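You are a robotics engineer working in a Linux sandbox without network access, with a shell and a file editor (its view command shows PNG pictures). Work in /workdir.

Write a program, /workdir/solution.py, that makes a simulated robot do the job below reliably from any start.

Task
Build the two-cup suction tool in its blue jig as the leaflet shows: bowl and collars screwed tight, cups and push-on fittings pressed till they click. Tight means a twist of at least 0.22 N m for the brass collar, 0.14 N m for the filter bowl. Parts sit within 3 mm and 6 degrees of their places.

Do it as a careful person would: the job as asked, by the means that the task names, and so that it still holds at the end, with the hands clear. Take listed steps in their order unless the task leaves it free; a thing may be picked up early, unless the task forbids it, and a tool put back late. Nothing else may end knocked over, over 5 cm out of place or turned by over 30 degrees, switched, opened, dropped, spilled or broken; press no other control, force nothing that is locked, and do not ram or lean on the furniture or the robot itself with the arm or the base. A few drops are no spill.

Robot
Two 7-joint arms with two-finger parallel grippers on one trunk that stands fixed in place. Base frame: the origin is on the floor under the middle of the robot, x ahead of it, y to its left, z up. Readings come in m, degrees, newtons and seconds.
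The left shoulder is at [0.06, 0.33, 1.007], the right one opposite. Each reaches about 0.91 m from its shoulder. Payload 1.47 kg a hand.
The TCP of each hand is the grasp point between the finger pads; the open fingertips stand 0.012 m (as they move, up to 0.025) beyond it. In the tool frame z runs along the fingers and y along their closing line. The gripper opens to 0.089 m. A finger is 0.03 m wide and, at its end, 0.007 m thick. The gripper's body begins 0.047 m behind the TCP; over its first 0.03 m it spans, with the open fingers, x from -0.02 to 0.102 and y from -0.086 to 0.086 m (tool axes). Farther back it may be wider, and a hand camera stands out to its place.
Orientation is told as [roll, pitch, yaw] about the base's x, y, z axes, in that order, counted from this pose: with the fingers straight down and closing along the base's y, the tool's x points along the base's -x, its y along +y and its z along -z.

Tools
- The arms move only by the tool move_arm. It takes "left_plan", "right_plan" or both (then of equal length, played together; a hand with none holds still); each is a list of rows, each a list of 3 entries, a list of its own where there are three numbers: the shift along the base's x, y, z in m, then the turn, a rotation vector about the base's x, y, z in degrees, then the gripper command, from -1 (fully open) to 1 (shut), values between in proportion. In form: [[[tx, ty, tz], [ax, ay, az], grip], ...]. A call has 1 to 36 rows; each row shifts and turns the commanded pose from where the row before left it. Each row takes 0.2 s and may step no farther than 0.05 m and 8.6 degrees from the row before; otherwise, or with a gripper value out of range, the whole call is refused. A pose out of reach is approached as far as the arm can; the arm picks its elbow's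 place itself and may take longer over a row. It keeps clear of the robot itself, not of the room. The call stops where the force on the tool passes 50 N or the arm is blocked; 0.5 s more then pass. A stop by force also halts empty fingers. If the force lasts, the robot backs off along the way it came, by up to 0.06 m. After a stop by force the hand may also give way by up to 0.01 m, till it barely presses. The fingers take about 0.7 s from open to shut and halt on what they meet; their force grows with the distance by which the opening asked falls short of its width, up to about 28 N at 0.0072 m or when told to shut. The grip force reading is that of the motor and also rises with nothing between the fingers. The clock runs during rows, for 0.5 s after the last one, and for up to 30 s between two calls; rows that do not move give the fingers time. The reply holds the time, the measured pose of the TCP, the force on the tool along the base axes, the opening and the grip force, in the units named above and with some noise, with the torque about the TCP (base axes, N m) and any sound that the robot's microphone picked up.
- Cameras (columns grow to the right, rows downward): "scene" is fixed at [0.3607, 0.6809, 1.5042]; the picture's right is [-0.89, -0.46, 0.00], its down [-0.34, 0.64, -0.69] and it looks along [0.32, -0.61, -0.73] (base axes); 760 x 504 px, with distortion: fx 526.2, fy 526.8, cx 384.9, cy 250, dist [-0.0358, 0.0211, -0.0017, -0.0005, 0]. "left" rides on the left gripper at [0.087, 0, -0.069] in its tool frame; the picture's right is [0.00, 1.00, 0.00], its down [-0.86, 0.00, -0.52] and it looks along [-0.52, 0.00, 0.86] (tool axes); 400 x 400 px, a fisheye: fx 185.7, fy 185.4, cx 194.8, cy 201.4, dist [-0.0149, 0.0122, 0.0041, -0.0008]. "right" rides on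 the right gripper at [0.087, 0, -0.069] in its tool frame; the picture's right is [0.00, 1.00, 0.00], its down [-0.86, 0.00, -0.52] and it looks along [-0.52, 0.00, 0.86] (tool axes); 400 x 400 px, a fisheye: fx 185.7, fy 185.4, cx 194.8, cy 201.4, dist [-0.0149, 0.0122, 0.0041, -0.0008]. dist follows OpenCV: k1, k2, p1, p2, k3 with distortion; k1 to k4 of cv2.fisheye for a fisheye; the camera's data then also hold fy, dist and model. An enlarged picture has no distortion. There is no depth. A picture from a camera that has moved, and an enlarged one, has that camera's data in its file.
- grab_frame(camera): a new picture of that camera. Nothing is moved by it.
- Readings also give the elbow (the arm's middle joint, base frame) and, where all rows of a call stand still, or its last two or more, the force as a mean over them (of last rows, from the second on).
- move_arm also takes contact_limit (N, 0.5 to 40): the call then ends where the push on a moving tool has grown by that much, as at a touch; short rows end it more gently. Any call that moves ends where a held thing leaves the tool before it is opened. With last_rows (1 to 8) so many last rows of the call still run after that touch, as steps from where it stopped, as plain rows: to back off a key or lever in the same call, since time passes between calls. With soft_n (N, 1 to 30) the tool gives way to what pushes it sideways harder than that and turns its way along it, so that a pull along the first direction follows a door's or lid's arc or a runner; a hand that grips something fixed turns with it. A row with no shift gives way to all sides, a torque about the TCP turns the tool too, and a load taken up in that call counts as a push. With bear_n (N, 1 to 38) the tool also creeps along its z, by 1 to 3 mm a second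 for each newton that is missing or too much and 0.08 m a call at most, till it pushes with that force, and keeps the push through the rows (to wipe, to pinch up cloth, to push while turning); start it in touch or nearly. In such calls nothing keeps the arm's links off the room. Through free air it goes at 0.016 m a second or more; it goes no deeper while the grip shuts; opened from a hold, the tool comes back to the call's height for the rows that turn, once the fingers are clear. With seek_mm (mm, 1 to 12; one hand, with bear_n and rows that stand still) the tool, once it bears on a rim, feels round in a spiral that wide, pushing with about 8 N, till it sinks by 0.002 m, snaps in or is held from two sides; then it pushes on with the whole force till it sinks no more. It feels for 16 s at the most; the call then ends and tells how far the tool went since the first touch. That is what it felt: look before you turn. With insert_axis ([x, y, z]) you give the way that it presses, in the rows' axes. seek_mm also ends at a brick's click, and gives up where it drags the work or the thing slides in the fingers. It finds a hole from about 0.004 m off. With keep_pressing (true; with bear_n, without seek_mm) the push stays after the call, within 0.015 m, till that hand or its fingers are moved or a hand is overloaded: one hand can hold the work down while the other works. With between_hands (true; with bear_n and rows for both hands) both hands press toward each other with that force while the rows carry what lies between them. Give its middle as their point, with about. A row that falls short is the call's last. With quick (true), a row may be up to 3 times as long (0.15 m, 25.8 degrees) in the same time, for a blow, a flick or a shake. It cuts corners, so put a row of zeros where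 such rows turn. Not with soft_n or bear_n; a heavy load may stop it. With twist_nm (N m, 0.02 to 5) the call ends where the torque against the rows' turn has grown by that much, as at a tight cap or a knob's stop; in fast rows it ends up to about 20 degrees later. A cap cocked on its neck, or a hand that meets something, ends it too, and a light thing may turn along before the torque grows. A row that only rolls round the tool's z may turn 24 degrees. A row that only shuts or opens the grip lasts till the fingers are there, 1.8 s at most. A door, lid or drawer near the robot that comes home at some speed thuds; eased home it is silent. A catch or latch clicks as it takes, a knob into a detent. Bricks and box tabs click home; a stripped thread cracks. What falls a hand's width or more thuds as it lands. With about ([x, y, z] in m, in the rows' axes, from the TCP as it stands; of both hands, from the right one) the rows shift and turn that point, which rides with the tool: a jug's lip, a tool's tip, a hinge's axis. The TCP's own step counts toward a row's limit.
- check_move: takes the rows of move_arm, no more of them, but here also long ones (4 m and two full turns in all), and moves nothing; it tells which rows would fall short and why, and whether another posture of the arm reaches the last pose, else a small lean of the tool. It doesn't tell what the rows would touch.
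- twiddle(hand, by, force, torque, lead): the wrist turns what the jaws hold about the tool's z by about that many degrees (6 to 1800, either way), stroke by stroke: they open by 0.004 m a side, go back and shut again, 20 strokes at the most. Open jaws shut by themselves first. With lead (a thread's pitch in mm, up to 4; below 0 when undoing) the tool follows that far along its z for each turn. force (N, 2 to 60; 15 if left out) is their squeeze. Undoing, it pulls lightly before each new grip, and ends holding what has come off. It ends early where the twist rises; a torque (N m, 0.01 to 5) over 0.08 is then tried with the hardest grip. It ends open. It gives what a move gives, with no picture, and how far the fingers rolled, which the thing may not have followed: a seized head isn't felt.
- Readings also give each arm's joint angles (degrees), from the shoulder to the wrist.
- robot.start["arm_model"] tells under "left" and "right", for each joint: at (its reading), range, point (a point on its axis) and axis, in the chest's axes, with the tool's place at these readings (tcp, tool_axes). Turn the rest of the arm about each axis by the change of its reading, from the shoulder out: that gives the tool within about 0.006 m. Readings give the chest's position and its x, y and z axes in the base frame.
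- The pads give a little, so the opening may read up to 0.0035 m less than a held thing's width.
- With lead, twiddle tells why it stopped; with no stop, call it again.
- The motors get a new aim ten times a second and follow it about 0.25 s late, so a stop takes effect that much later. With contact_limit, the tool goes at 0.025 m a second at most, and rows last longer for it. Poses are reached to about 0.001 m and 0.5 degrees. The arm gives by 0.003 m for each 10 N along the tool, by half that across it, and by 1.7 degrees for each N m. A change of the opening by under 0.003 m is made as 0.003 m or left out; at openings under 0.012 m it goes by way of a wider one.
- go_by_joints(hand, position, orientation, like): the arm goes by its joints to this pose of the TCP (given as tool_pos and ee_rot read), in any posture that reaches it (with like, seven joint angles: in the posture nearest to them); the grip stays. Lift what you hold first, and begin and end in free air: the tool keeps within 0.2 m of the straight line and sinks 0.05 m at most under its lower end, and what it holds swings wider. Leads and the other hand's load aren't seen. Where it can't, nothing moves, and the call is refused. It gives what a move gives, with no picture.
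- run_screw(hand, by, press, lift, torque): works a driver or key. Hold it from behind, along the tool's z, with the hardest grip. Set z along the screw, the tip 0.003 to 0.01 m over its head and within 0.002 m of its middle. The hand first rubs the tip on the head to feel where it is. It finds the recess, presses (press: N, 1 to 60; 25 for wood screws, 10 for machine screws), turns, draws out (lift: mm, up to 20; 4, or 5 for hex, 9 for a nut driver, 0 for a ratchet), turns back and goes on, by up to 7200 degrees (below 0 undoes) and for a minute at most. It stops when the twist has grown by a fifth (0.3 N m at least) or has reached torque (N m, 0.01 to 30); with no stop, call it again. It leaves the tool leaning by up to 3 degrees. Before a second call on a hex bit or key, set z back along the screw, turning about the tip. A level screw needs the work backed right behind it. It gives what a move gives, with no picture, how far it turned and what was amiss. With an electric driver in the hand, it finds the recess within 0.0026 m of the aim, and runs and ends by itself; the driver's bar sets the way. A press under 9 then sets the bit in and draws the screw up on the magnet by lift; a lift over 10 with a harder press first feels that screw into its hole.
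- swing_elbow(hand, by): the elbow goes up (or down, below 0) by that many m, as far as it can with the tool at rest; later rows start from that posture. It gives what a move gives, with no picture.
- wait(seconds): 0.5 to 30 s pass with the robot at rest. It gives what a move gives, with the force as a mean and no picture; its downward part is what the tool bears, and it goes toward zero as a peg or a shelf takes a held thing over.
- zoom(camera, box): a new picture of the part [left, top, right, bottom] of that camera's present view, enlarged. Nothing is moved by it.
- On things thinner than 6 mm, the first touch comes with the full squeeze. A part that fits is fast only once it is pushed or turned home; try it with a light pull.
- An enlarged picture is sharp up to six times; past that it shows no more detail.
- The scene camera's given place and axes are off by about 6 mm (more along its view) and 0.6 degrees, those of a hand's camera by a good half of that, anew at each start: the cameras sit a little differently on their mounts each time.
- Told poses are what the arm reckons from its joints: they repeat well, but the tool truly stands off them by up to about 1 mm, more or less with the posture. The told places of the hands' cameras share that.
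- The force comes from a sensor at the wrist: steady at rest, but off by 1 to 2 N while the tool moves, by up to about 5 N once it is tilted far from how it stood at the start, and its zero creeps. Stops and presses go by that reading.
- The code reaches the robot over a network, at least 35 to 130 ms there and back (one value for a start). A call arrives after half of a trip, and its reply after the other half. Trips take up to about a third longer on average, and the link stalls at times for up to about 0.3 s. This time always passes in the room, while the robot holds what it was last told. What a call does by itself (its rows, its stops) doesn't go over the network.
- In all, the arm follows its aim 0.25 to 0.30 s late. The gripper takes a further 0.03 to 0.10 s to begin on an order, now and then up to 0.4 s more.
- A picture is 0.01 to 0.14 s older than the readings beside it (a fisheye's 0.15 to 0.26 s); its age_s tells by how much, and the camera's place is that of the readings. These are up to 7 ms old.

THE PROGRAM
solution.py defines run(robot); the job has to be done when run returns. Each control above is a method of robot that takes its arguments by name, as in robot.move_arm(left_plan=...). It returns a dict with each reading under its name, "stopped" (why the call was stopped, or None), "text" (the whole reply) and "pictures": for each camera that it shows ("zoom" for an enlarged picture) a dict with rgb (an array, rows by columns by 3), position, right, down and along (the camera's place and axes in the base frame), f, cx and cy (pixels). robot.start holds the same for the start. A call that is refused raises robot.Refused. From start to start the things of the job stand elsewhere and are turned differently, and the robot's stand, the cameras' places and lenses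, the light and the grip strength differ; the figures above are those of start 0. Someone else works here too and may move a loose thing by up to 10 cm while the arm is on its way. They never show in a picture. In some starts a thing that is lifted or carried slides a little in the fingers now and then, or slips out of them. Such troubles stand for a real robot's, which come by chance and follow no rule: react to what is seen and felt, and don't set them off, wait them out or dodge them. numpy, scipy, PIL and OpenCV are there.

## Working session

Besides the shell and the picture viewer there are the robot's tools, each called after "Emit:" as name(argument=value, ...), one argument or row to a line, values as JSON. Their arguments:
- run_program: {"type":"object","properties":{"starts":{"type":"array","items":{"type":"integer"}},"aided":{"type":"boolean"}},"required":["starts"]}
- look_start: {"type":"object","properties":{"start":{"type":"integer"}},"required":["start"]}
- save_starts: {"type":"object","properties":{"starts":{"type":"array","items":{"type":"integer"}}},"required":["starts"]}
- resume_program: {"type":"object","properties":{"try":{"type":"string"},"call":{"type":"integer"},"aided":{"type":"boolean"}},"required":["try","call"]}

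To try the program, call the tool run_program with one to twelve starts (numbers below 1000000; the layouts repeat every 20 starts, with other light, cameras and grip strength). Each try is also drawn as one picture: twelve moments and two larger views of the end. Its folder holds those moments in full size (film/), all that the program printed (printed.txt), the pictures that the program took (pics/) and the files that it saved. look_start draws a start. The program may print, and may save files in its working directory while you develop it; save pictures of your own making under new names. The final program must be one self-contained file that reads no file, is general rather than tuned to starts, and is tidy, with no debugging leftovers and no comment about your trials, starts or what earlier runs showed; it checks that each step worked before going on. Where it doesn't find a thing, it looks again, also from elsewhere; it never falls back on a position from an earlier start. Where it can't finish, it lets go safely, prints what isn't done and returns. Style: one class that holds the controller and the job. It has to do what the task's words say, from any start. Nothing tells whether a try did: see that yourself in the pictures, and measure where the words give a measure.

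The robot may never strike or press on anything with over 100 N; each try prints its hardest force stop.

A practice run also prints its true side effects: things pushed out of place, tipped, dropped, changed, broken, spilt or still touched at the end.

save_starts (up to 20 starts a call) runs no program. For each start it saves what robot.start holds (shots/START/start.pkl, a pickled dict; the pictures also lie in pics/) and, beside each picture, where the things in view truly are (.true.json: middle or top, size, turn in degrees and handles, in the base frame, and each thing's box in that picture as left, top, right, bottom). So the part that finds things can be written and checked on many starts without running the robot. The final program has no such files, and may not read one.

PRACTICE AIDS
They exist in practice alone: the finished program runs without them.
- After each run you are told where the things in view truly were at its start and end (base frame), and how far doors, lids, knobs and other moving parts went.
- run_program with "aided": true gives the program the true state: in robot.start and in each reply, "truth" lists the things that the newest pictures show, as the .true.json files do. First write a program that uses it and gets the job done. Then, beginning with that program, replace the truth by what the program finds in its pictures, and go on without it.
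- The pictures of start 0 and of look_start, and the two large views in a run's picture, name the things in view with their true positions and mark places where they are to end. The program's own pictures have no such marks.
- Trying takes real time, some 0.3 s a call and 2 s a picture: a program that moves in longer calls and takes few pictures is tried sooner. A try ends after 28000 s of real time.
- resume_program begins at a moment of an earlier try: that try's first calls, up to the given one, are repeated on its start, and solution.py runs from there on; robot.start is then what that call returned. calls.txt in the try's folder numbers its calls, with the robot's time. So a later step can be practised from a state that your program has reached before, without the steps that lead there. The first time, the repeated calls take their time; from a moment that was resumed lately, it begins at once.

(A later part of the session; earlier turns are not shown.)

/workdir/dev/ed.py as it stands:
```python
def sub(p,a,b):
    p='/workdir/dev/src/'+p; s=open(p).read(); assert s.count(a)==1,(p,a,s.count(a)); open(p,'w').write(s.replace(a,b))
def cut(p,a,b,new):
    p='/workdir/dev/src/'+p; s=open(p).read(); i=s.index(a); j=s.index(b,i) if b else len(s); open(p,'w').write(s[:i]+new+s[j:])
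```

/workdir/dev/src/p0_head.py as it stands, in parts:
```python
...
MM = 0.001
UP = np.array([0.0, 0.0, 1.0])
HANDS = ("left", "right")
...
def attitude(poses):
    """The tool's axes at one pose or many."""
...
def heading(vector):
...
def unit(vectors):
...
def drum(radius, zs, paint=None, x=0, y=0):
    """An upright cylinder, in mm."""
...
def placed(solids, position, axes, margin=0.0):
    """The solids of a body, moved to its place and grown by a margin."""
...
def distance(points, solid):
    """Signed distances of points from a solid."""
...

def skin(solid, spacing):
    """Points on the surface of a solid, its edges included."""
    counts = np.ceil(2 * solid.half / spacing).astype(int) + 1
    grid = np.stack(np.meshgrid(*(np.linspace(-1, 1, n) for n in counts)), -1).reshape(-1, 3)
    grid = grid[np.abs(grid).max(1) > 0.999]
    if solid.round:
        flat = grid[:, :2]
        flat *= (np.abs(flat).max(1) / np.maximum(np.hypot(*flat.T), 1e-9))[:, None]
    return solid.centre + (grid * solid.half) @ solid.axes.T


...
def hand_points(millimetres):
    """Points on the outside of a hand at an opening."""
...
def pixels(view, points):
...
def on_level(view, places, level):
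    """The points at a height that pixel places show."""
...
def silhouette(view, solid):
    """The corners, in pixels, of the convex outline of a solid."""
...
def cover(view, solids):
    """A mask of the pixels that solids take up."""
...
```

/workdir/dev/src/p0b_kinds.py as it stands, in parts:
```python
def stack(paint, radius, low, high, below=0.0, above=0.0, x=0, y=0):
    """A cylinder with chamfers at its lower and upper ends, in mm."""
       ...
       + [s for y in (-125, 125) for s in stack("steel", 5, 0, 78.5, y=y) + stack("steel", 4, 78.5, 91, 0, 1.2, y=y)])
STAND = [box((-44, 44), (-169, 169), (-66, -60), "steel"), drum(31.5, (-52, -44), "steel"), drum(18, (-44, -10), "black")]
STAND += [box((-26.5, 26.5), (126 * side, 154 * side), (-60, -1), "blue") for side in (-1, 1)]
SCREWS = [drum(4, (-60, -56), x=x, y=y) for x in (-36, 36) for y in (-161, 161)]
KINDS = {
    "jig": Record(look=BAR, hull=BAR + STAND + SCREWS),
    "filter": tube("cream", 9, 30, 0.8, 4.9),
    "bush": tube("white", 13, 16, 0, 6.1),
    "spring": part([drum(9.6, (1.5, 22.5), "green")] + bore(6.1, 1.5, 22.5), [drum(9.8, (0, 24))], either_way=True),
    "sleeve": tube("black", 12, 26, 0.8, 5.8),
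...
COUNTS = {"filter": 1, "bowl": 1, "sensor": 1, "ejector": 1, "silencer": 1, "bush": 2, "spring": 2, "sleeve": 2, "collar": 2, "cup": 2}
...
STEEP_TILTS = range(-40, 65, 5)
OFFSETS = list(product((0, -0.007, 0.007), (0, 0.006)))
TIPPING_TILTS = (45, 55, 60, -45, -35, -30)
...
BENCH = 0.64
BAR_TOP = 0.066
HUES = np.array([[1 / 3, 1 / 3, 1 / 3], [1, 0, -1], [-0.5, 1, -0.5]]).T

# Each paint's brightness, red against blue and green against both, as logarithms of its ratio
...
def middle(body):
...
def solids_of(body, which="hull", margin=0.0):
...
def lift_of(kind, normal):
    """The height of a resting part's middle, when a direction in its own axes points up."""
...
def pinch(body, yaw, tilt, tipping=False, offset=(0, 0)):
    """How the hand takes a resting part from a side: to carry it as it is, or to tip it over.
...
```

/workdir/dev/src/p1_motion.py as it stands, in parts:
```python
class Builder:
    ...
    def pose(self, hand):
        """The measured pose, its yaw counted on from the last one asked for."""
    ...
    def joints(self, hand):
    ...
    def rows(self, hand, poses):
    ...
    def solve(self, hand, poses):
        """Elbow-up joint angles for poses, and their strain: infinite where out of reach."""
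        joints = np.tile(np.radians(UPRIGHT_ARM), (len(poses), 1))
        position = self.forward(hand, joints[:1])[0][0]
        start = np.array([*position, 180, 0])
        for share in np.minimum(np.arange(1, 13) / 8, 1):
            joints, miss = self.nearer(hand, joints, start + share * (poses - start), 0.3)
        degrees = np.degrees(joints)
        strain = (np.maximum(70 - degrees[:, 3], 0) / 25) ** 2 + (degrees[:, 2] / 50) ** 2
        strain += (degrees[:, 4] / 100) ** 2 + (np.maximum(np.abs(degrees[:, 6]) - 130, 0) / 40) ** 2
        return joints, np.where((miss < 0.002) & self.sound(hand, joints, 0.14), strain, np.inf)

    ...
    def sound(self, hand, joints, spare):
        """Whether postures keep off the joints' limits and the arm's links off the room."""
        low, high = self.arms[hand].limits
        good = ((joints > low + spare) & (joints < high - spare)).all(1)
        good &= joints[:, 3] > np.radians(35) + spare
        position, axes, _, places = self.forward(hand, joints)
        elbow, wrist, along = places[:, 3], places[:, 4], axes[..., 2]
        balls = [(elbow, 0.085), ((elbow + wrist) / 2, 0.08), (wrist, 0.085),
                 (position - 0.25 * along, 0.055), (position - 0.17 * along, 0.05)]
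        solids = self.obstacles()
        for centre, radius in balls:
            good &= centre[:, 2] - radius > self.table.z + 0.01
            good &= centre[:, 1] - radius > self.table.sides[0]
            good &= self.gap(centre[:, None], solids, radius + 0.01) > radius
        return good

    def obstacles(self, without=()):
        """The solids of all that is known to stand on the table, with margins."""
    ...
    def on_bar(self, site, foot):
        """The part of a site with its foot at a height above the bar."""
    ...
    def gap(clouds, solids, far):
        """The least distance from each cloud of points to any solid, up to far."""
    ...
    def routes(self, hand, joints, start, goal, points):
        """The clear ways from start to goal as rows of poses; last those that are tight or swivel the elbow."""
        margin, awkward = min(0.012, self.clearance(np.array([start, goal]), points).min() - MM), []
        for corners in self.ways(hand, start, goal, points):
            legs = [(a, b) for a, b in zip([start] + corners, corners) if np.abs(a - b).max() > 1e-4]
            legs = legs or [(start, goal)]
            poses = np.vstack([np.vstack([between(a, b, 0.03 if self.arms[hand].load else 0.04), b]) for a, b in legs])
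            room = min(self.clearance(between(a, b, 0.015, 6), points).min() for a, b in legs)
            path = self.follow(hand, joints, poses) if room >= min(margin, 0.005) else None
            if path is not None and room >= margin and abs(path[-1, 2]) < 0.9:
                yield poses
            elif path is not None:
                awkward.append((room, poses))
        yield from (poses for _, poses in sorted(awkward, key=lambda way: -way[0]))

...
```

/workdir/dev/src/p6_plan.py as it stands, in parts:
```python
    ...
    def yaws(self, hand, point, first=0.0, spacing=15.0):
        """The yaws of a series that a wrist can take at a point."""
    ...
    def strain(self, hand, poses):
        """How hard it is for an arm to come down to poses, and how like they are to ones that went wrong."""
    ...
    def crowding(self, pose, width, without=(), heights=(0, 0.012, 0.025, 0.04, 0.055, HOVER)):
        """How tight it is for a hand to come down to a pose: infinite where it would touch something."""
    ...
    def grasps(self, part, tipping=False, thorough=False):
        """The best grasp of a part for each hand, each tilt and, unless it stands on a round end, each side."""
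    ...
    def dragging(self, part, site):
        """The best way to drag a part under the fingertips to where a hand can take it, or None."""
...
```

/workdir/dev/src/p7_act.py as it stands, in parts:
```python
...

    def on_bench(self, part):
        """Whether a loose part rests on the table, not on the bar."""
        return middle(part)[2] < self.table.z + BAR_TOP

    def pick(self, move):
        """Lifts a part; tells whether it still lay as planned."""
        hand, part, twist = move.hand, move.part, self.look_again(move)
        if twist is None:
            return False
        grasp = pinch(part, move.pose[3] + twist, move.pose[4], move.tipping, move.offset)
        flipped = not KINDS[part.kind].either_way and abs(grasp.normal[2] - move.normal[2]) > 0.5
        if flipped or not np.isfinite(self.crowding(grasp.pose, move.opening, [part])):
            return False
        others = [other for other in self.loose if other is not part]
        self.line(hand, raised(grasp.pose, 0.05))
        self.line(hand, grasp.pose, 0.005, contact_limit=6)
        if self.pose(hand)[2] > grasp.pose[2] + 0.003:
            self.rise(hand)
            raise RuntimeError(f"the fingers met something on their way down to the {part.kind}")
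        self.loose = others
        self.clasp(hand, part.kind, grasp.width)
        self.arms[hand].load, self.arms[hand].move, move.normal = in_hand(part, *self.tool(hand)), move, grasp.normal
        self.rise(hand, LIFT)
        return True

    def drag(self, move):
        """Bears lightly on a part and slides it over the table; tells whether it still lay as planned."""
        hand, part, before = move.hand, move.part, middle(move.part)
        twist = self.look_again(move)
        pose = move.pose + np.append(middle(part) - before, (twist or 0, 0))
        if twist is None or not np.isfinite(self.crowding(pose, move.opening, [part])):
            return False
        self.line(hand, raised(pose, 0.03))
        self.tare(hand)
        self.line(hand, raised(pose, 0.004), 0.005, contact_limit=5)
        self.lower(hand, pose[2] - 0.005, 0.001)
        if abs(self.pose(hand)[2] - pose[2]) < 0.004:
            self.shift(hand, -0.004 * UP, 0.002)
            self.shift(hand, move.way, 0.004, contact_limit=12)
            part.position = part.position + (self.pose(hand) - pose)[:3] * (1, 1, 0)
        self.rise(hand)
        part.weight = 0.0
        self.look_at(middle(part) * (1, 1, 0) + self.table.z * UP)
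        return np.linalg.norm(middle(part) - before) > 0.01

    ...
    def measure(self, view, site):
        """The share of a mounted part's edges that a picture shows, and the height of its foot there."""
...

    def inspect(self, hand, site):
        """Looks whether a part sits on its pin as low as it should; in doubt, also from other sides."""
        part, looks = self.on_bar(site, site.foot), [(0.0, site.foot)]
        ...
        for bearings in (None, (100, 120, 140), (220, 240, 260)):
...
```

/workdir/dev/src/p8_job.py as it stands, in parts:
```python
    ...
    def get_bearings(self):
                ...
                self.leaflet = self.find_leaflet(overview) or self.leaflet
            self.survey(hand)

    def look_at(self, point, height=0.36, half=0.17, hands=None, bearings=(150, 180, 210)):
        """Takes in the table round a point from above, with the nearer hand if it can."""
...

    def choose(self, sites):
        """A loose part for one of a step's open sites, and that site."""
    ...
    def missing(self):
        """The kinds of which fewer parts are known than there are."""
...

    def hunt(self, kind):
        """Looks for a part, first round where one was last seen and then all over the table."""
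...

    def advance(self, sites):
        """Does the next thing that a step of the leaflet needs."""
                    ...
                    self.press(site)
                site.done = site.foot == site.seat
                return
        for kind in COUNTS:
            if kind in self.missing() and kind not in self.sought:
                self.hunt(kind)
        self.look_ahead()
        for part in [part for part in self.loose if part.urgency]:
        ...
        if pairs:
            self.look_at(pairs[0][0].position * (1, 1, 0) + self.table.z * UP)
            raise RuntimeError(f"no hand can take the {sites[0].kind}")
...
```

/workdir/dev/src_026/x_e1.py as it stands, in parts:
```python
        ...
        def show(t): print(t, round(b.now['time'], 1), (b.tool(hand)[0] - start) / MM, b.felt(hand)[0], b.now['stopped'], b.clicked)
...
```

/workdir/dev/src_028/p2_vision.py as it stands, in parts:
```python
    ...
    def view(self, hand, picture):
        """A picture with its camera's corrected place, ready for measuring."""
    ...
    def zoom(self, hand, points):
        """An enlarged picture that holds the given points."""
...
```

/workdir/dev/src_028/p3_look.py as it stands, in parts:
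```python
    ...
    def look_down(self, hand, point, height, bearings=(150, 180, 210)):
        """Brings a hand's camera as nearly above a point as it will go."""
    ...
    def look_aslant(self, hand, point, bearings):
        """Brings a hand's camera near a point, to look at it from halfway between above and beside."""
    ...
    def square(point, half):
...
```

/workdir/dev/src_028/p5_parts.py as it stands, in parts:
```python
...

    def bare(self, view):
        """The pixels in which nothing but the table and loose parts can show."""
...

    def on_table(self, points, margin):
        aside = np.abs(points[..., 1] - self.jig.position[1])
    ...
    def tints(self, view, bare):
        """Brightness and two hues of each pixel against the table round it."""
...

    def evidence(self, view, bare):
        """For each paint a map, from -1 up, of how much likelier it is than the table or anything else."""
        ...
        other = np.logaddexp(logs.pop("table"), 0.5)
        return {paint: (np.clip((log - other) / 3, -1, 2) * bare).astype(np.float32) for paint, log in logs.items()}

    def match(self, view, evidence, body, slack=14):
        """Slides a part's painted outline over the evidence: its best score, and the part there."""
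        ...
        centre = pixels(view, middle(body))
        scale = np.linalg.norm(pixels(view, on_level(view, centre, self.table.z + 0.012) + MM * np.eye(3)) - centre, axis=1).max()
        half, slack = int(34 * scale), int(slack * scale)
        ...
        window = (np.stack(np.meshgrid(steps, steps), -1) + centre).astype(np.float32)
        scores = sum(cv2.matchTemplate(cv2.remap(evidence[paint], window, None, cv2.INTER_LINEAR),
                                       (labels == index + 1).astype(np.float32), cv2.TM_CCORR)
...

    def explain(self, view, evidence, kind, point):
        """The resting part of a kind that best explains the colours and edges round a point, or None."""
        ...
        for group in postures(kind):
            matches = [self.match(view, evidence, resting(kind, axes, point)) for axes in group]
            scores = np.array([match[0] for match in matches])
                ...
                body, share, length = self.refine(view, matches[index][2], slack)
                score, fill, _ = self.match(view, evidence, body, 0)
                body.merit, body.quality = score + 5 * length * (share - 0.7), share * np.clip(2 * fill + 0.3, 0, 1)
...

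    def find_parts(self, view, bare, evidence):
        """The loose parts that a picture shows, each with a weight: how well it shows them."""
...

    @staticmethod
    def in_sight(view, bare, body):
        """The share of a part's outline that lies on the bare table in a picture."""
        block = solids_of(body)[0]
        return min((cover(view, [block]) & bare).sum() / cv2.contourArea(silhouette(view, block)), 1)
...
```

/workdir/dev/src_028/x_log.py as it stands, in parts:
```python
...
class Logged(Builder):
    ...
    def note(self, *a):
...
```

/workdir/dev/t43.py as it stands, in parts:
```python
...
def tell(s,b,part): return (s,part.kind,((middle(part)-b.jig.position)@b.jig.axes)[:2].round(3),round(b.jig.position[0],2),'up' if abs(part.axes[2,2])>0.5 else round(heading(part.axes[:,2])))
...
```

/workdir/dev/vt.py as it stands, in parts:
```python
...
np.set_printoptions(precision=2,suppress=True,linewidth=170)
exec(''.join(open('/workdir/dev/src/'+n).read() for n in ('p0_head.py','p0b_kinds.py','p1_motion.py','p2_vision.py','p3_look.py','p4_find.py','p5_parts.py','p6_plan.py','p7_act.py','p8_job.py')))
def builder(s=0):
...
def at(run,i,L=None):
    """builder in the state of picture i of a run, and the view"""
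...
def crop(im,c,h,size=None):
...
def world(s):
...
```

```bash
cd /workdir/dev; cp -r src src_030; cat > e1.py <<'E'
from ed import *
cut('p5_parts.py','    def bare(self, view):','    def on_table(','''    def prepare(self, view, level):
        """Readies a view for finding parts that rest at a level; tells whether it shows enough of the table.

        Clear are the pixels that nothing known hides at that level, bare those that show the table.
        """
        places = np.stack(np.meshgrid(*map(np.arange, view.image.shape[1::-1])), -1)
        points, fixed = on_level(view, places, self.table.z), self.obstacles(self.loose)
        load = self.arms[view.hand].load
        near = view.fingers + ([] if load is None else placed(solids_of(load), *view.tool, 0.003))
        table = self.on_table(points, 0.004)
        bare = table & ~cover(view, fixed + near)
        if bare.mean() < 0.08:
            return False
        view.level, view.clear = level, ~cover(view, [s for s in fixed if top_of(s) > level + 0.003] + near)
        view.scale = view.f * MM / ((points[bare].mean(0) - view.position) @ view.axes[:, 2])
        view.evidence = self.evidence(self.tints(view, bare), view.clear & table)
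        return True

''')
cut('p5_parts.py','    def evidence(self, view, bare):','        logs =','''    @staticmethod
    def evidence(tints, mask):
        """For each paint a map, from -1 up, of how much likelier it is than the table or anything else."""
''')
sub('p5_parts.py','-1, 2) * bare)','-1, 2) * mask)')
sub('p5_parts.py','def match(self, view, evidence, body','def match(self, view, body')
sub('p5_parts.py','on_level(view, centre, self.table.z + 0.012)','on_level(view, centre, view.level + 0.012)')
sub('p5_parts.py','cv2.remap(evidence[paint]','cv2.remap(view.evidence[paint]')
sub('p5_parts.py','def explain(self, view, evidence, kind','def explain(self, view, kind')
sub('p5_parts.py','self.match(view, evidence, resting','self.match(view, resting')
sub('p5_parts.py','self.match(view, evidence, body, 0)','self.match(view, body, 0)')
cut('p5_parts.py','    def find_parts(',None,'''    def find_parts(self, view, kinds):
        """The loose parts that a picture shows, each with a weight: how well it shows them."""
        guesses, parts = [], []
        for kind in kinds:
            known = KINDS[kind]
            blurred = cv2.GaussianBlur(view.evidence[known.mark], (0, 0), 2 * view.scale)
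            _, _, stats, centres = cv2.connectedComponentsWithStats((blurred > 0.15).astype(np.uint8))
            for centre in centres[1:][stats[1:, cv2.CC_STAT_AREA] > 50 * view.scale ** 2]:
                point = on_level(view, centre, view.level + known.girth.min() / 2) - known.girth.min() / 2 * UP
                guesses.append(self.explain(view, kind, point))
        taken = np.zeros_like(view.clear)
        for body in sorted(filter(None, guesses), key=lambda body: -body.merit):
            mask = cover(view, solids_of(body))
            if (mask & taken).sum() < 0.25 * mask.sum():
                taken |= cv2.dilate(mask.astype(np.uint8), np.ones((5, 5))) > 0
                body.quality *= self.in_sight(view, body) ** 2
                sight = view.position - middle(body)
                body.weight = body.quality ** 2 * unit(sight)[2] * min(view.f * MM / np.linalg.norm(sight), 2)
                if body.quality > 0.3 and body.merit > 80 and self.supported(body, view.level):
                    parts.append(body)
        return parts

    @staticmethod
    def in_sight(view, body):
        """The share of a part's outline that lies clear in a picture."""
        block = solids_of(body)[0]
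        return min((cover(view, [block]) & view.clear).sum() / cv2.contourArea(silhouette(view, block)), 1)

    def supported(self, body, level):
        """Whether the table or the jig is there to bear a part that rests at a level."""
        under = np.append(middle(body)[:2], level - 0.001)
        if level > self.table.z:
            return self.gap(under[None, None], solids_of(self.jig), 0.01)[0] < 0.003
        return self.on_table(under, -0.004)

    def take_in(self, view):
        """Brings the list of loose parts up to date with a picture."""
        if not self.prepare(view, self.table.z):
            return
        found, kept = self.find_parts(view, COUNTS), []
        for old in self.loose:
            same = [new for new in found if np.linalg.norm(middle(new) - middle(old)) < 0.017]
            if same:
                found = [new for new in found if new is not same[0]]
                if same[0].weight > 0.8 * old.weight:
                    vars(old).update(vars(same[0]))
            elif self.on_bench(old) and self.in_sight(view, old) > 0.6 and self.match(view, old, 3)[1] < 0.05:
                self.last_seen = middle(old)
                continue
            kept.append(old)
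        self.loose = kept + found
''')
sub('p0_head.py','def skin(','''def top_of(solid):
    return solid.centre[2] + np.abs(solid.axes[2]) @ solid.half


def skin(''')
E
python3 e1.py; cat > t47.py <<'E'
from vt import *
run,name,kind=sys.argv[1:4]; L=load(run); ims=[]
for i,l in enumerate(L):
    if int(sys.argv[4])<=l['call']<=int(sys.argv[5]):
        T=[t for t in l['truth'] or [] if name in t['name']]
        b,v=at(run,i,L)
        for t in T:
            p=pixels(v,np.array(t['centre']))
            if (p>0).all() and (p<v.image.shape[1::-1]).all():
                im=np.clip((v.rgb/255.)**0.7*260,0,255).astype(np.uint8)
                c=crop(im,p,60,240); cv2.putText(c,str(i),(2,14),0,0.5,(255,255,0),1); ims.append(c); res=[]
                for level in (0.74,0.746,0.8052):
                    if b.prepare(v,level): res+=[(level,((middle(p)-t['centre'])/MM).round(1),p.axes[2,2].round(1),round(p.quality,2),round(p.merit)) for p in b.find_parts(v,[kind])]
                print(i,l['tag'],t['centre'],t['tilt'],res)
show(ims[:10],5)
E
export OMP_NUM_THREADS=1; python3 t47.py 030_start27 eject ejector 364 436; for s in 21 35 20; do grep -E "CHAOS|HUNT" ../runs/030_start$s/notes.txt | tail -n 12 | head -n 5 | cut -c1-170; done
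```

```text
63 look_at [0.438, -0.031, 0.753] 90 [(0.74, array([-0.4, -1.8,  0. ]), np.float64(0.0), np.float64(0.98), 1292)]
65 look_at [0.438, -0.031, 0.753] 90 [(0.74, array([-0.1, -0.1,  0. ]), np.float64(0.0), np.float64(1.0), 1389)]
67 look_at [0.438, -0.031, 0.753] 90 [(0.74, array([0.5, 6. , 0. ]), np.float64(0.0), np.float64(0.76), 923)]
71 look_at [0.438, -0.031, 0.753] 90 [(0.74, array([-0.9, -2.1,  0. ]), np.float64(0.0), np.float64(0.77), 778)]
360 669 HUNTED True [([0.586, -0.15, 0.752], 90)]
407 760 CHAOS sensor from [-0.017 -0.074  0.205] to (array([-0.014, -0.084,  0.084]), 0)
407 760 HUNT sensor [0.663 0.076 0.927]
474 868 HUNTED False [([0.665, 0.057, 0.824], 0)]
474 868 HUNT sensor None
681 1080 HUNT silencer None
739 1176 HUNTED False [([0.705, 0.051, 0.757], 91)]
739 1176 HUNT silencer None
797 1272 HUNTED False [([0.705, 0.051, 0.757], 91)]
797 1272 HUNT silencer None
453 758 HUNT sensor None
520 866 HUNTED False [([0.68, 0.089, 0.825], 0)]
520 866 HUNT sensor None
583 969 HUNTED False [([0.68, 0.089, 0.825], 0)]
583 969 HUNT sensor None
```

```bash
cd /workdir/dev; export OMP_NUM_THREADS=1; sed -i 's/p.axes\[2,2\].round(1),round(p.quality,2)/float(p.axes[2,2].round(1)),float(round(p.quality,2))/; s/((middle(p)-t\[.centre.\])\/MM).round(1)/((middle(p)-t["centre"])\/MM).round(1).tolist()/' t47.py; python3 t47.py 030_start21 sensor sensor 407 474; cp m.png m1.png;  python3 t47.py 030_start35 silen silencer 681 739; python3 -c "
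import cv2,numpy as np
cv2.imwrite('m.png',np.vstack([cv2.imread('m1.png'),cv2.imread('m.png')]))"
```

```text
59 look_at [0.665, 0.057, 0.824] 0 [(0.8052, [-0.8, 0.2, -0.8], 1.0, 0.76, 435)]
64 look_at [0.665, 0.057, 0.824] 0 [(0.8052, [-1.5, -0.9, -0.8], 1.0, 0.93, 882)]
67 look_at [0.665, 0.057, 0.824] 0 [(0.8052, [-0.7, -0.6, -0.8], 1.0, 0.84, 932)]
69 look_at [0.665, 0.057, 0.824] 0 [(0.8052, [-1.1, -0.2, -0.8], 1.0, 0.87, 964)]
70 look_at [0.665, 0.057, 0.824] 0 []
71 look_at [0.665, 0.057, 0.824] 0 [(0.8052, [-0.4, -1.1, -0.8], 1.0, 0.89, 811)]
75 look_at [0.665, 0.057, 0.824] 0 [(0.8052, [-1.1, -0.6, -0.8], 1.0, 0.69, 784)]
94 look_at [0.705, 0.051, 0.757] 91 [(0.746, [-1.1, -0.9, -2.0], 0.0, 0.74, 530)]
95 look_at [0.705, 0.051, 0.757] 91 []
98 look_at [0.705, 0.051, 0.757] 91 [(0.746, [0.3, 1.0, -2.0], 0.0, 0.72, 679)]
100 look_at [0.705, 0.051, 0.757] 91 [(0.746, [-0.6, -0.8, -2.0], 0.0, 0.86, 786)]
```

View /workdir/dev/m.png

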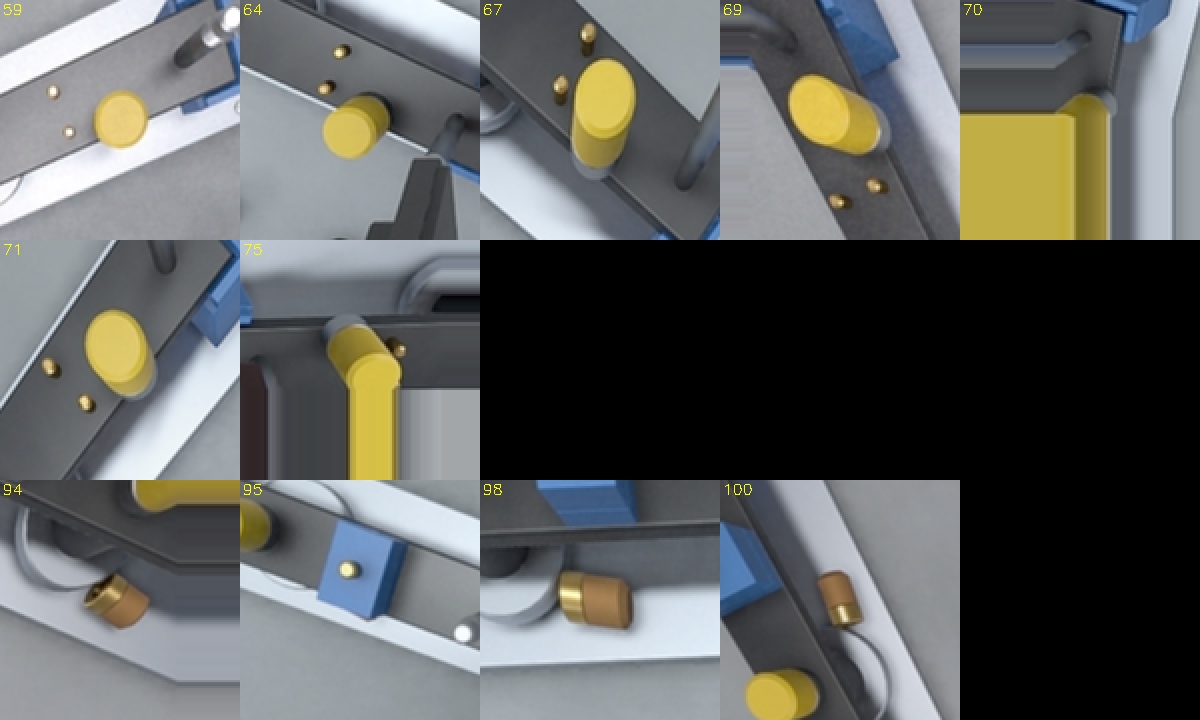

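```bash
cd /workdir/dev; cat > e2.py <<'E'
from ed import *
sub('p0b_kinds.py','(-169, 169), (-66, -60)','(-169, 169), (-66, -58)')
sub('p0b_kinds.py','drum(4, (-60, -56)','drum(4, (-58, -55)')
sub('p0b_kinds.py','(126 * side, 154 * side), (-60, -1)','(126 * side, 154 * side), (-58, -1)')
sub('p0b_kinds.py','BAR_TOP = 0.066\n','BAR_TOP = 0.066\nPLATE_TOP = 0.008\n')
open('src/p5_parts.py','a').write('''
    def search_jig(self, view, kind, sightings):
        """Looks for a part on the jig's plate and bar; it counts once two views from different sides agree."""
        for level in self.table.z + np.array([PLATE_TOP, BAR_TOP]):
            for part in self.find_parts(view, [kind]) if self.prepare(view, level) else []:
                part.sight, part.urgency = unit(view.position - middle(part)), 2
                same = [other for other in sightings if np.linalg.norm(middle(part) - middle(other)) < 0.004
                        and part.axes[2] @ other.axes[2] > 0.9 and part.sight @ other.sight < 0.95]
                sightings.append(part)
                if same and all(np.linalg.norm(middle(part) - middle(other)) > 0.017 for other in self.loose):
                    self.loose.append(max([part] + same, key=lambda body: body.quality))
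''')
cut('p7_act.py','    def inspect(self',None,'''    def examine(self, hand, site, stances):
        """The best share of a mounted part's edges that looks from some sides show, and the height of its foot."""
        part, looks = self.on_bar(site, site.foot), [(0.0, site.foot)]
        corners = np.vstack([self.square(part.position, 0.035), self.square(part.position + 0.04 * UP, 0.03)])
        for bearings in stances:
            if bearings is None or self.look_aslant(hand, middle(part), bearings):
                looks.append(self.measure(self.zoom(hand, corners), site))
                share, level = looks[-1]
                self.note("inspect", site.kind, share, (level - site.foot) / MM)
                if share > 0.53 and level < site.foot + 0.003:
                    return share, site.foot
        share, level = max(looks)
        return share, level if level > site.foot + 0.003 else site.foot

    def inspect(self, hand, site):
        """Looks whether a part sits on its pin as low as it should; in doubt, also from other sides."""
        part, (share, level) = self.on_bar(site, site.foot), self.examine(hand, site, (None, *FLANKS))
        if share > 0.42:
            site.foot = level
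        elif site.foot >= site.rest:
            site.foot, self.last_seen = None, part.position
            if site.entry - site.rest < 0.04:
                part.weight, part.urgency = 0.0, 1
                self.loose.append(part)
            raise RuntimeError(f"the {site.kind} does not sit well on its pin")
''')
sub('p0b_kinds.py','OFFSETS =','FLANKS = ((100, 120, 140), (220, 240, 260))\nOFFSETS =')
cut('p8_job.py','    def look_at(self','    def choose(','''    def nearest_first(self, point):
        """The empty hands, the one nearer to a point first."""
        hands = [hand for hand in HANDS if self.arms[hand].load is None]
        return sorted(hands, key=lambda hand: np.linalg.norm(point - self.arms[hand].shoulder))

    def look_at(self, point, hands=None, bearings=(150, 180, 210)):
        """Takes in the table round a point from above, with the nearer hand if it can; tells the view."""
        point = np.append(point[:2], self.table.z)
        for hand in hands or self.nearest_first(point):
            if self.look_down(hand, point, 0.36, bearings):
                view = self.zoom(hand, self.square(point, 0.17))
                self.take_in(view)
                return view
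        return None

    def survey(self, hand, offset=0.0, bearings=(150, 180, 210)):
        """Takes in a hand's half of the table, view by view."""
        side = 1 if hand == "left" else -1
        for x, y in ((0.09, 0.13), (0.09, 0.42), (-0.14, 0.42), (-0.14, 0.14)):
            yield self.look_at(self.jig.position + (x, side * (y + offset), 0), [hand], bearings)

    def round_jig(self):
        """Takes in both halves of the jig, and the table beside them, from several sides."""
        for along, bearings in product((0.08, -0.08), ((20, 35), (325, 340), *FLANKS)):
            point = self.jig.position + self.jig.axes @ (0, along, -0.04)
            hand = self.nearest_first(point)[0]
            if self.look_aslant(hand, point, bearings):
                view = self.zoom(hand, self.square(point, 0.11))
                self.take_in(view)
                yield view

''')
sub('p8_job.py','            self.survey(hand)\n','            list(self.survey(hand))\n')
cut('p8_job.py','    def hunt(self','    def advance(','''    def check_pins(self, kind):
        """Looks whether a part has dropped onto the pin that it is due on."""
        for site in next(sites for sites in self.steps if not all(site.done for site in sites)):
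            if site.kind == kind and site.foot is None and kind in self.missing():
                site.foot, share, level = site.rest, 0.0, None
                with suppress(RuntimeError, self.robot.Refused):
                    share, level = self.examine(self.nearest_first(self.on_bar(site, 0).position)[0], site, FLANKS)
                site.foot = level if share > 0.55 else None

    def hunting_views(self, kind):
        """Looks round where a part was last seen, at the pins, all over the table and round the jig."""
        near, self.last_seen = self.last_seen, None
        if near is not None:
            yield self.look_at(near)
            yield self.check_pins(kind)
        for hand in HANDS:
            yield from self.survey(hand)
        if near is None:
            yield self.check_pins(kind)
        yield from self.round_jig()
        for (offset, bearings), hand in product(((-0.12, (60, 90, 270, 300)), (0.08, (30, 330))), HANDS):
            yield from self.survey(hand, offset, bearings)

    def hunt(self, kind):
        """Looks for a part till it is found; tells whether it was."""
        sightings = []
        for view in self.hunting_views(kind):
            if view and kind in self.missing():
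                self.search_jig(view, kind, sightings)
            if kind not in self.missing():
                return True
        self.sought.add(kind)
        return False

''')
sub('p8_job.py','''                site.done = site.foot == site.seat
''','''                site.done, self.clicked = site.foot == site.seat, False
''')
sub('p8_job.py','''            if kind in self.missing() and kind not in self.sought:
                self.hunt(kind)
''','''            if kind in self.missing() and kind not in self.sought and self.hunt(kind):
                return
''')
sub('p8_job.py','self.look_at(pairs[0][0].position * (1, 1, 0) + self.table.z * UP)','self.look_at(pairs[0][0].position)')
sub('p7_act.py','self.look_at(middle(part) * (1, 1, 0) + self.table.z * UP)','self.look_at(middle(part))')
cut('p7_act.py','    def on_bench(','    def pick(','''    def on_bench(self, part):
        """Whether a loose part rests on the table, not on the jig."""
        return middle(part)[2] - lift_of(part.kind, part.axes[2]) < self.table.z + 0.005

''')
E
python3 e2.py; export OMP_NUM_THREADS=1; cat > t48.py <<'E'
from vt import *
from t43 import tell
def cases():
    for k in (3,4):
        for s,loose,steps,i in pickle.load(open(f'hard{k}.pkl','rb')):
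            b=world(s); b.loose,b.steps=loose,steps; yield s,b,loose[i]
if __name__=='__main__':
  for n,(s,b,part) in enumerate(cases()):
    print(n,*tell(s,b,part),middle(part)[:2],'jigyaw',round(heading(b.jig.axes[:,0])),'reach',[round(float(np.linalg.norm((middle(part)-b.arms[h].shoulder)[:2])),2) for h in HANDS], 'leaf',round(float(b.gap(middle(part)[None,None],solids_of(b.leaflet),0.3)[0]),2))
E
python3 t48.py
```

```text
0 18 sleeve [ 0.06 -0.07] 0.68 up [0.74 0.02] jigyaw 0 reach [0.74, 0.76] leaf 0.13
1 12 spring [ 0.1  -0.14] 0.73 -171 [ 0.83 -0.05] jigyaw 0 reach [0.86, 0.82] leaf 0.05
2 7 cup [ 0.07 -0.03] 0.68 up [0.75 0.06] jigyaw 0 reach [0.74, 0.8] leaf 0.1
3 17 spring [0.07 0.01] 0.68 48 [0.75 0.06] jigyaw 0 reach [0.74, 0.79] leaf 0.03
4 15 bush [ 0.06 -0.09] 0.73 -90 [0.79 0.  ] jigyaw 0 reach [0.8, 0.8] leaf 0.08
5 5 spring [0.06 0.04] 0.68 -90 [0.74 0.09] jigyaw 0 reach [0.72, 0.79] leaf 0.17
6 14 silencer [-0.06 -0.02] 0.63 -90 [0.57 0.07] jigyaw 0 reach [0.57, 0.65] leaf 0.24
7 9 sensor [0.06 0.12] 0.68 90 [0.74 0.16] jigyaw 0 reach [0.7, 0.84] leaf 0.13
8 2 filter [0.06 0.06] 0.78 -90 [0.84 0.2 ] jigyaw 0 reach [0.79, 0.94] leaf 0.02
9 18 filter [0.15 0.02] 0.68 152 [0.83 0.11] jigyaw 0 reach [0.8, 0.89] leaf 0.03
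10 12 bush [0.06 0.01] 0.73 -90 [0.79 0.09] jigyaw 0 reach [0.77, 0.84] leaf 0.1
11 5 collar [ 0.07 -0.05] 0.68 up [ 0.75 -0.01] jigyaw 0 reach [0.76, 0.76] leaf 0.13
12 18 spring [0.06 0.05] 0.68 90 [0.74 0.14] jigyaw 0 reach [0.7, 0.82] leaf 0.12
13 12 spring [ 0.1  -0.12] 0.73 up [ 0.83 -0.03] jigyaw 0 reach [0.85, 0.83] leaf 0.05
14 7 bush [0.07 0.04] 0.68 -61 [0.75 0.13] jigyaw 0 reach [0.72, 0.83] leaf 0.12
15 12 silencer [ 0.06 -0.06] 0.73 up [0.79 0.03] jigyaw 0 reach [0.79, 0.81] leaf 0.1
16 5 sleeve [ 0.06 -0.05] 0.68 up [ 0.74 -0.01] jigyaw 0 reach [0.76, 0.75] leaf 0.14
17 12 ejector [ 0.07 -0.09] 0.73 up [0.8 0. ] jigyaw 0 reach [0.8, 0.81] leaf 0.09
18 0 sleeve [0.06 0.07] 0.68 90 [0.74 0.16] jigyaw 0 reach [0.7, 0.83] leaf 0.11
19 15 spring [0.06 0.02] 0.73 90 [0.79 0.11] jigyaw 0 reach [0.76, 0.85] leaf 0.08
20 12 collar [ 0.07 -0.01] 0.73 up [0.8  0.08] jigyaw 0 reach [0.78, 0.84] leaf 0.09
21 1 filter [0.06 0.01] 0.68 up [0.74 0.15] jigyaw 0 reach [0.7, 0.83] leaf 0.09
22 10 spring [0.06 0.05] 0.68 90 [0.74 0.14] jigyaw 0 reach [0.7, 0.83] leaf 0.08
23 11 bush [0.06 0.12] 0.68 90 [0.74 0.26] jigyaw 0 reach [0.68, 0.9] leaf 0.19
24 15 filter [0.06 0.14] 0.73 up [0.79 0.22] jigyaw 0 reach [0.73, 0.91] leaf 0.07
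25 17 bush [0.06 0.05] 0.68 -85 [0.75 0.09] jigyaw 0 reach [0.73, 0.8] leaf 0.03
26 2 collar [0.15 0.16] 0.78 up [0.93 0.3 ] jigyaw 0 reach [0.87, 1.07] leaf 0.08
27 12 collar [0.09 0.02] 0.73 up [0.82 0.11] jigyaw 0 reach [0.79, 0.88] leaf 0.07
28 12 silencer [0.06 0.05] 0.73 90 [0.78 0.14] jigyaw 0 reach [0.75, 0.87] leaf 0.11
29 11 cup [ 0.07 -0.13] 0.68 up [0.75 0.01] jigyaw 0 reach [0.76, 0.77] leaf 0.11
30 9 cup [ 0.07 -0.05] 0.68 up [ 0.76 -0.01] jigyaw 0 reach [0.77, 0.77] leaf 0.15
31 18 cup [ 0.07 -0.15] 0.68 up [ 0.75 -0.06] jigyaw 0 reach [0.8, 0.74] leaf 0.12
32 5 sleeve [ 0.09 -0.13] 0.68 95 [ 0.77 -0.09] jigyaw 0 reach [0.82, 0.75] leaf 0.09
33 7 spring [ 0.06 -0.08] 0.68 -90 [0.74 0.01] jigyaw 0 reach [0.75, 0.76] leaf 0.11
34 15 silencer [0.06 0.  ] 0.73 90 [0.79 0.09] jigyaw 0 reach [0.76, 0.84] leaf 0.08
35 12 bush [0.08 0.  ] 0.73 -164 [0.81 0.09] jigyaw 0 reach [0.79, 0.86] leaf 0.08
36 11 collar [ 0.07 -0.12] 0.68 up [0.75 0.02] jigyaw 0 reach [0.75, 0.77] leaf 0.12
37 4 spring [0.08 0.06] 0.68 -164 [0.76 0.1 ] jigyaw 0 reach [0.74, 0.82] leaf 0.11
38 10 collar [ 0.07 -0.06] 0.68 up [0.75 0.03] jigyaw 0 reach [0.75, 0.78] leaf 0.07
39 2 filter [0.07 0.11] 0.78 up [0.85 0.26] jigyaw 0 reach [0.79, 0.98] leaf 0.04
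40 12 sleeve [ 0.06 -0.18] 0.73 2 [ 0.79 -0.09] jigyaw 0 reach [0.84, 0.77] leaf 0.08
```

```bash
cd /workdir/dev; cat > e3.py <<'E'
from ed import *
sub('p1_motion.py','np.radians(35) + spare','np.radians(12) + spare')
sub('p1_motion.py','''/ 25) ** 2 + (degrees[:, 2] / 50) ** 2''','''/ 25) ** 2 + 2 * (degrees[:, 3] < 43) + (degrees[:, 2] / 50) ** 2''')
sub('p1_motion.py','''            if path is not None and room >= margin and abs(path[-1, 2]) < 0.9:
                yield poses
            elif path is not None:
                awkward.append((room, poses))
''','''            if path is None or path[:, 3].min() < min(0.65, joints[3] - 0.06, path[-1, 3] - 0.06):
                continue
            if room >= margin and abs(path[-1, 2]) < 0.9:
                yield poses
            else:
                awkward.append((room, poses))
''')
E
python3 e3.py; export OMP_NUM_THREADS=1; cat > t49.py <<'E'
from t48 import *
for n,(s,b,part) in enumerate(cases()):
    if n%2!=int(sys.argv[1]): continue
    t=time.time(); g=b.grasps(part,thorough=True); g=min(g,key=lambda g:g.cost) if g else None
    site=[x for ss in b.steps for x in ss if x.kind==part.kind][0]
    d=None if g else b.dragging(part,site)
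    print(n,*tell(s,b,part),g and (g.hand,g.pose[3:].round(),round(float(g.cost),1)),d and (d.way,round(float(d.cost),1)),round(time.time()-t),flush=True)
E
(python3 t49.py 0 > o0.txt &  python3 t49.py 1 > o1.txt; wait); sort -n o0.txt o1.txt | sed 's/array//g'
```

```text
0 18 sleeve [ 0.06 -0.07] 0.68 up ('left', ([  1., -10.]), 7.7) None 3
1 12 spring [ 0.1  -0.14] 0.73 -171 None None 0
2 7 cup [ 0.07 -0.03] 0.68 up ('left', ([176.,   5.]), 7.1) None 3
3 17 spring [0.07 0.01] 0.68 48 None None 1
4 15 bush [ 0.06 -0.09] 0.73 -90 None None 0
5 5 spring [0.06 0.04] 0.68 -90 None None 1
6 14 silencer [-0.06 -0.02] 0.63 -90 None None 2
7 9 sensor [0.06 0.12] 0.68 90 None None 1
8 2 filter [0.06 0.06] 0.78 -90 None None 0
9 18 filter [0.15 0.02] 0.68 152 ('left', ([152.,  20.]), 6.3) None 0
10 12 bush [0.06 0.01] 0.73 -90 None None 0
11 5 collar [ 0.07 -0.05] 0.68 up None None 3
12 18 spring [0.06 0.05] 0.68 90 None None 1
13 12 spring [ 0.1  -0.12] 0.73 up None (([-0.01, -0.08,  0.  ]), 3.8) 4
14 7 bush [0.07 0.04] 0.68 -61 None (([0.02, 0.03, 0.  ]), 7.5) 3
15 12 silencer [ 0.06 -0.06] 0.73 up None None 2
16 5 sleeve [ 0.06 -0.05] 0.68 up ('right', ([360., -10.]), 8.7) None 3
17 12 ejector [ 0.07 -0.09] 0.73 up None (([0.04, 0.07, 0.  ]), 10.3) 5
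18 0 sleeve [0.06 0.07] 0.68 90 ('left', ([180.,  -5.]), 10.4) None 1
19 15 spring [0.06 0.02] 0.73 90 None None 0
20 12 collar [ 0.07 -0.01] 0.73 up None None 2
21 1 filter [0.06 0.01] 0.68 up None (([0.01, 0.03, 0.  ]), 3.1) 5
22 10 spring [0.06 0.05] 0.68 90 None None 1
23 11 bush [0.06 0.12] 0.68 90 ('left', ([180.,  -5.]), 7.5) None 1
24 15 filter [0.06 0.14] 0.73 up ('left', ([161.,   5.]), 8.3) None 2
25 17 bush [0.06 0.05] 0.68 -85 None None 1
26 2 collar [0.15 0.16] 0.78 up ('left', ([158.,  50.]), 7.7) None 1
27 12 collar [0.09 0.02] 0.73 up None None 4
28 12 silencer [0.06 0.05] 0.73 90 None None 0
29 11 cup [ 0.07 -0.13] 0.68 up None (([ 0.01, -0.05,  0.  ]), 6.5) 6
30 9 cup [ 0.07 -0.05] 0.68 up None None 6
31 18 cup [ 0.07 -0.15] 0.68 up None (([ 0.03, -0.01,  0.  ]), 2.1) 8
32 5 sleeve [ 0.09 -0.13] 0.68 95 ('right', ([185.,  10.]), 7.1) None 0
33 7 spring [ 0.06 -0.08] 0.68 -90 None None 1
34 15 silencer [0.06 0.  ] 0.73 90 None None 0
35 12 bush [0.08 0.  ] 0.73 -164 None None 1
36 11 collar [ 0.07 -0.12] 0.68 up None None 3
37 4 spring [0.08 0.06] 0.68 -164 None (([-0.02, -0.03,  0.  ]), 40.3) 1
38 10 collar [ 0.07 -0.06] 0.68 up None None 4
39 2 filter [0.07 0.11] 0.78 up None None 2
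40 12 sleeve [ 0.06 -0.18] 0.73 2 None None 0
```

```bash
cd /workdir/dev; export OMP_NUM_THREADS=1; cat > t50.py <<'E'
from t48 import *
C=list(cases())
for n in map(int,sys.argv[1:]):
    s,b,part=C[n]; print(n,*tell(s,b,part)); rows=[]
    obs=b.obstacles([part])
    for hand in HANDS:
        for yaw in b.yaws(hand,part.position,heading(part.axes[:,2])+90,180 if abs(part.axes[2,2])<.5 else 15):
            for tilt in STEEP_TILTS:
              for off in OFFSETS:
                g=pinch(part,yaw,tilt,False,off); st=b.strain(hand,g.pose[None])[0]
                if not np.isfinite(st): break
                pts=hand_points(round((g.width+0.009)/MM)); W=g.pose[:3]+pts@attitude(g.pose).T
                D=np.array([distance(W,o) for o in obs]); k,i=np.unravel_index(D.argmin(),D.shape)
                rows.append((round(float(D.min()/MM),1),hand,round(yaw),tilt,off,round(float(st),1),(pts[i]/MM).round().tolist(),((W[i]-b.jig.position)/MM).round().tolist(),b.crowding(g.pose,g.width+0.009,[part])))
    for r in sorted(rows,key=lambda r:-r[0])[:4]: print('  ',r)
E
python3 t50.py 6 5 7 22 33 4
```

```text
6 14 silencer [-0.06 -0.02] 0.63 -90
   (-1.7, 'left', 0, -5, (0.007, 0.006), 0.2, [16.0, -32.0, 7.0], [-64.0, -49.0, -43.0], inf)
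   (-1.7, 'left', 180, 5, (0.007, 0.006), 0.0, [-16.0, 32.0, 7.0], [-64.0, -49.0, -43.0], inf)
   (-1.7, 'right', 180, 5, (0.007, 0.006), 0.0, [-16.0, 32.0, 7.0], [-64.0, -49.0, -43.0], inf)
   (-1.7, 'right', 360, -5, (0.007, 0.006), 0.1, [16.0, -32.0, 7.0], [-64.0, -49.0, -43.0], inf)
5 5 spring [0.06 0.04] 0.68 -90
   (-3.0, 'left', 0, -5, (0, 0.006), 1.0, [16.0, -16.0, 24.0], [42.0, 29.0, -60.0], inf)
   (-3.0, 'left', 0, -5, (0.007, 0), 1.4, [72.0, 14.0, -80.0], [-16.0, 59.0, 36.0], inf)
   (-3.0, 'left', 0, -5, (0.007, 0.006), 1.4, [72.0, 14.0, -80.0], [-16.0, 59.0, 40.0], inf)
   (-3.1, 'left', 0, 0, (0, 0.006), 6.1, [16.0, 24.0, 24.0], [40.0, 69.0, -60.0], inf)
7 9 sensor [0.06 0.12] 0.68 90
   (1.0, 'left', 180, 0, (0.007, 0), 1.1, [-58.0, -5.0, -83.0], [7.0, 126.0, 43.0], inf)
   (1.0, 'left', 180, 0, (0.007, 0.006), 3.2, [-58.0, -5.0, -83.0], [7.0, 126.0, 48.0], inf)
   (-1.8, 'left', 180, 0, (-0.007, 0.006), 0.4, [-9.0, -30.0, 23.0], [42.0, 151.0, -58.0], inf)
   (-2.9, 'left', 0, -5, (-0.007, 0.006), 0.7, [38.0, 6.0, -111.0], [3.0, 127.0, 74.0], inf)
22 10 spring [0.06 0.05] 0.68 90
   (0.1, 'left', 180, 0, (0.007, 0.006), 3.3, [-58.0, -15.0, -83.0], [5.0, 68.0, 48.0], inf)
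   (-3.0, 'left', 0, -5, (0, 0.006), 0.7, [16.0, 24.0, 24.0], [42.0, 76.0, -60.0], inf)
   (-3.1, 'left', 0, -5, (0.007, 0), 0.8, [72.0, 7.0, -80.0], [-16.0, 60.0, 36.0], inf)
   (-3.1, 'left', 0, -5, (0.007, 0.006), 0.8, [72.0, 7.0, -80.0], [-16.0, 60.0, 40.0], inf)
33 7 spring [ 0.06 -0.08] 0.68 -90
   (1.5, 'left', 0, -10, (0.007, 0.006), 4.4, [35.0, 26.0, -95.0], [11.0, -56.0, 55.0], inf)
   (0.6, 'left', 0, -10, (0.007, 0), 4.3, [35.0, -39.0, -135.0], [4.0, -121.0, 90.0], inf)
   (-2.7, 'left', 0, -10, (0, 0.006), 3.5, [35.0, 26.0, -82.0], [6.0, -56.0, 42.0], inf)
   (-2.7, 'right', 360, -10, (0, 0.006), 5.0, [35.0, 26.0, -82.0], [6.0, -56.0, 42.0], inf)
4 15 bush [ 0.06 -0.09] 0.73 -90
   (-7.9, 'left', 180, 35, (-0.007, 0.006), 0.1, [-9.0, -30.0, -50.0], [11.0, -57.0, 6.0], inf)
   (-7.9, 'right', 180, 35, (-0.007, 0.006), 0.1, [-9.0, -30.0, -50.0], [11.0, -57.0, 6.0], inf)
   (-11.1, 'left', 0, -35, (0, 0.006), 0.3, [27.0, 24.0, -68.0], [-7.0, -63.0, 11.0], inf)
   (-11.1, 'left', 180, 35, (0, 0.006), 0.1, [-27.0, -24.0, -68.0], [-7.0, -63.0, 11.0], inf)
```

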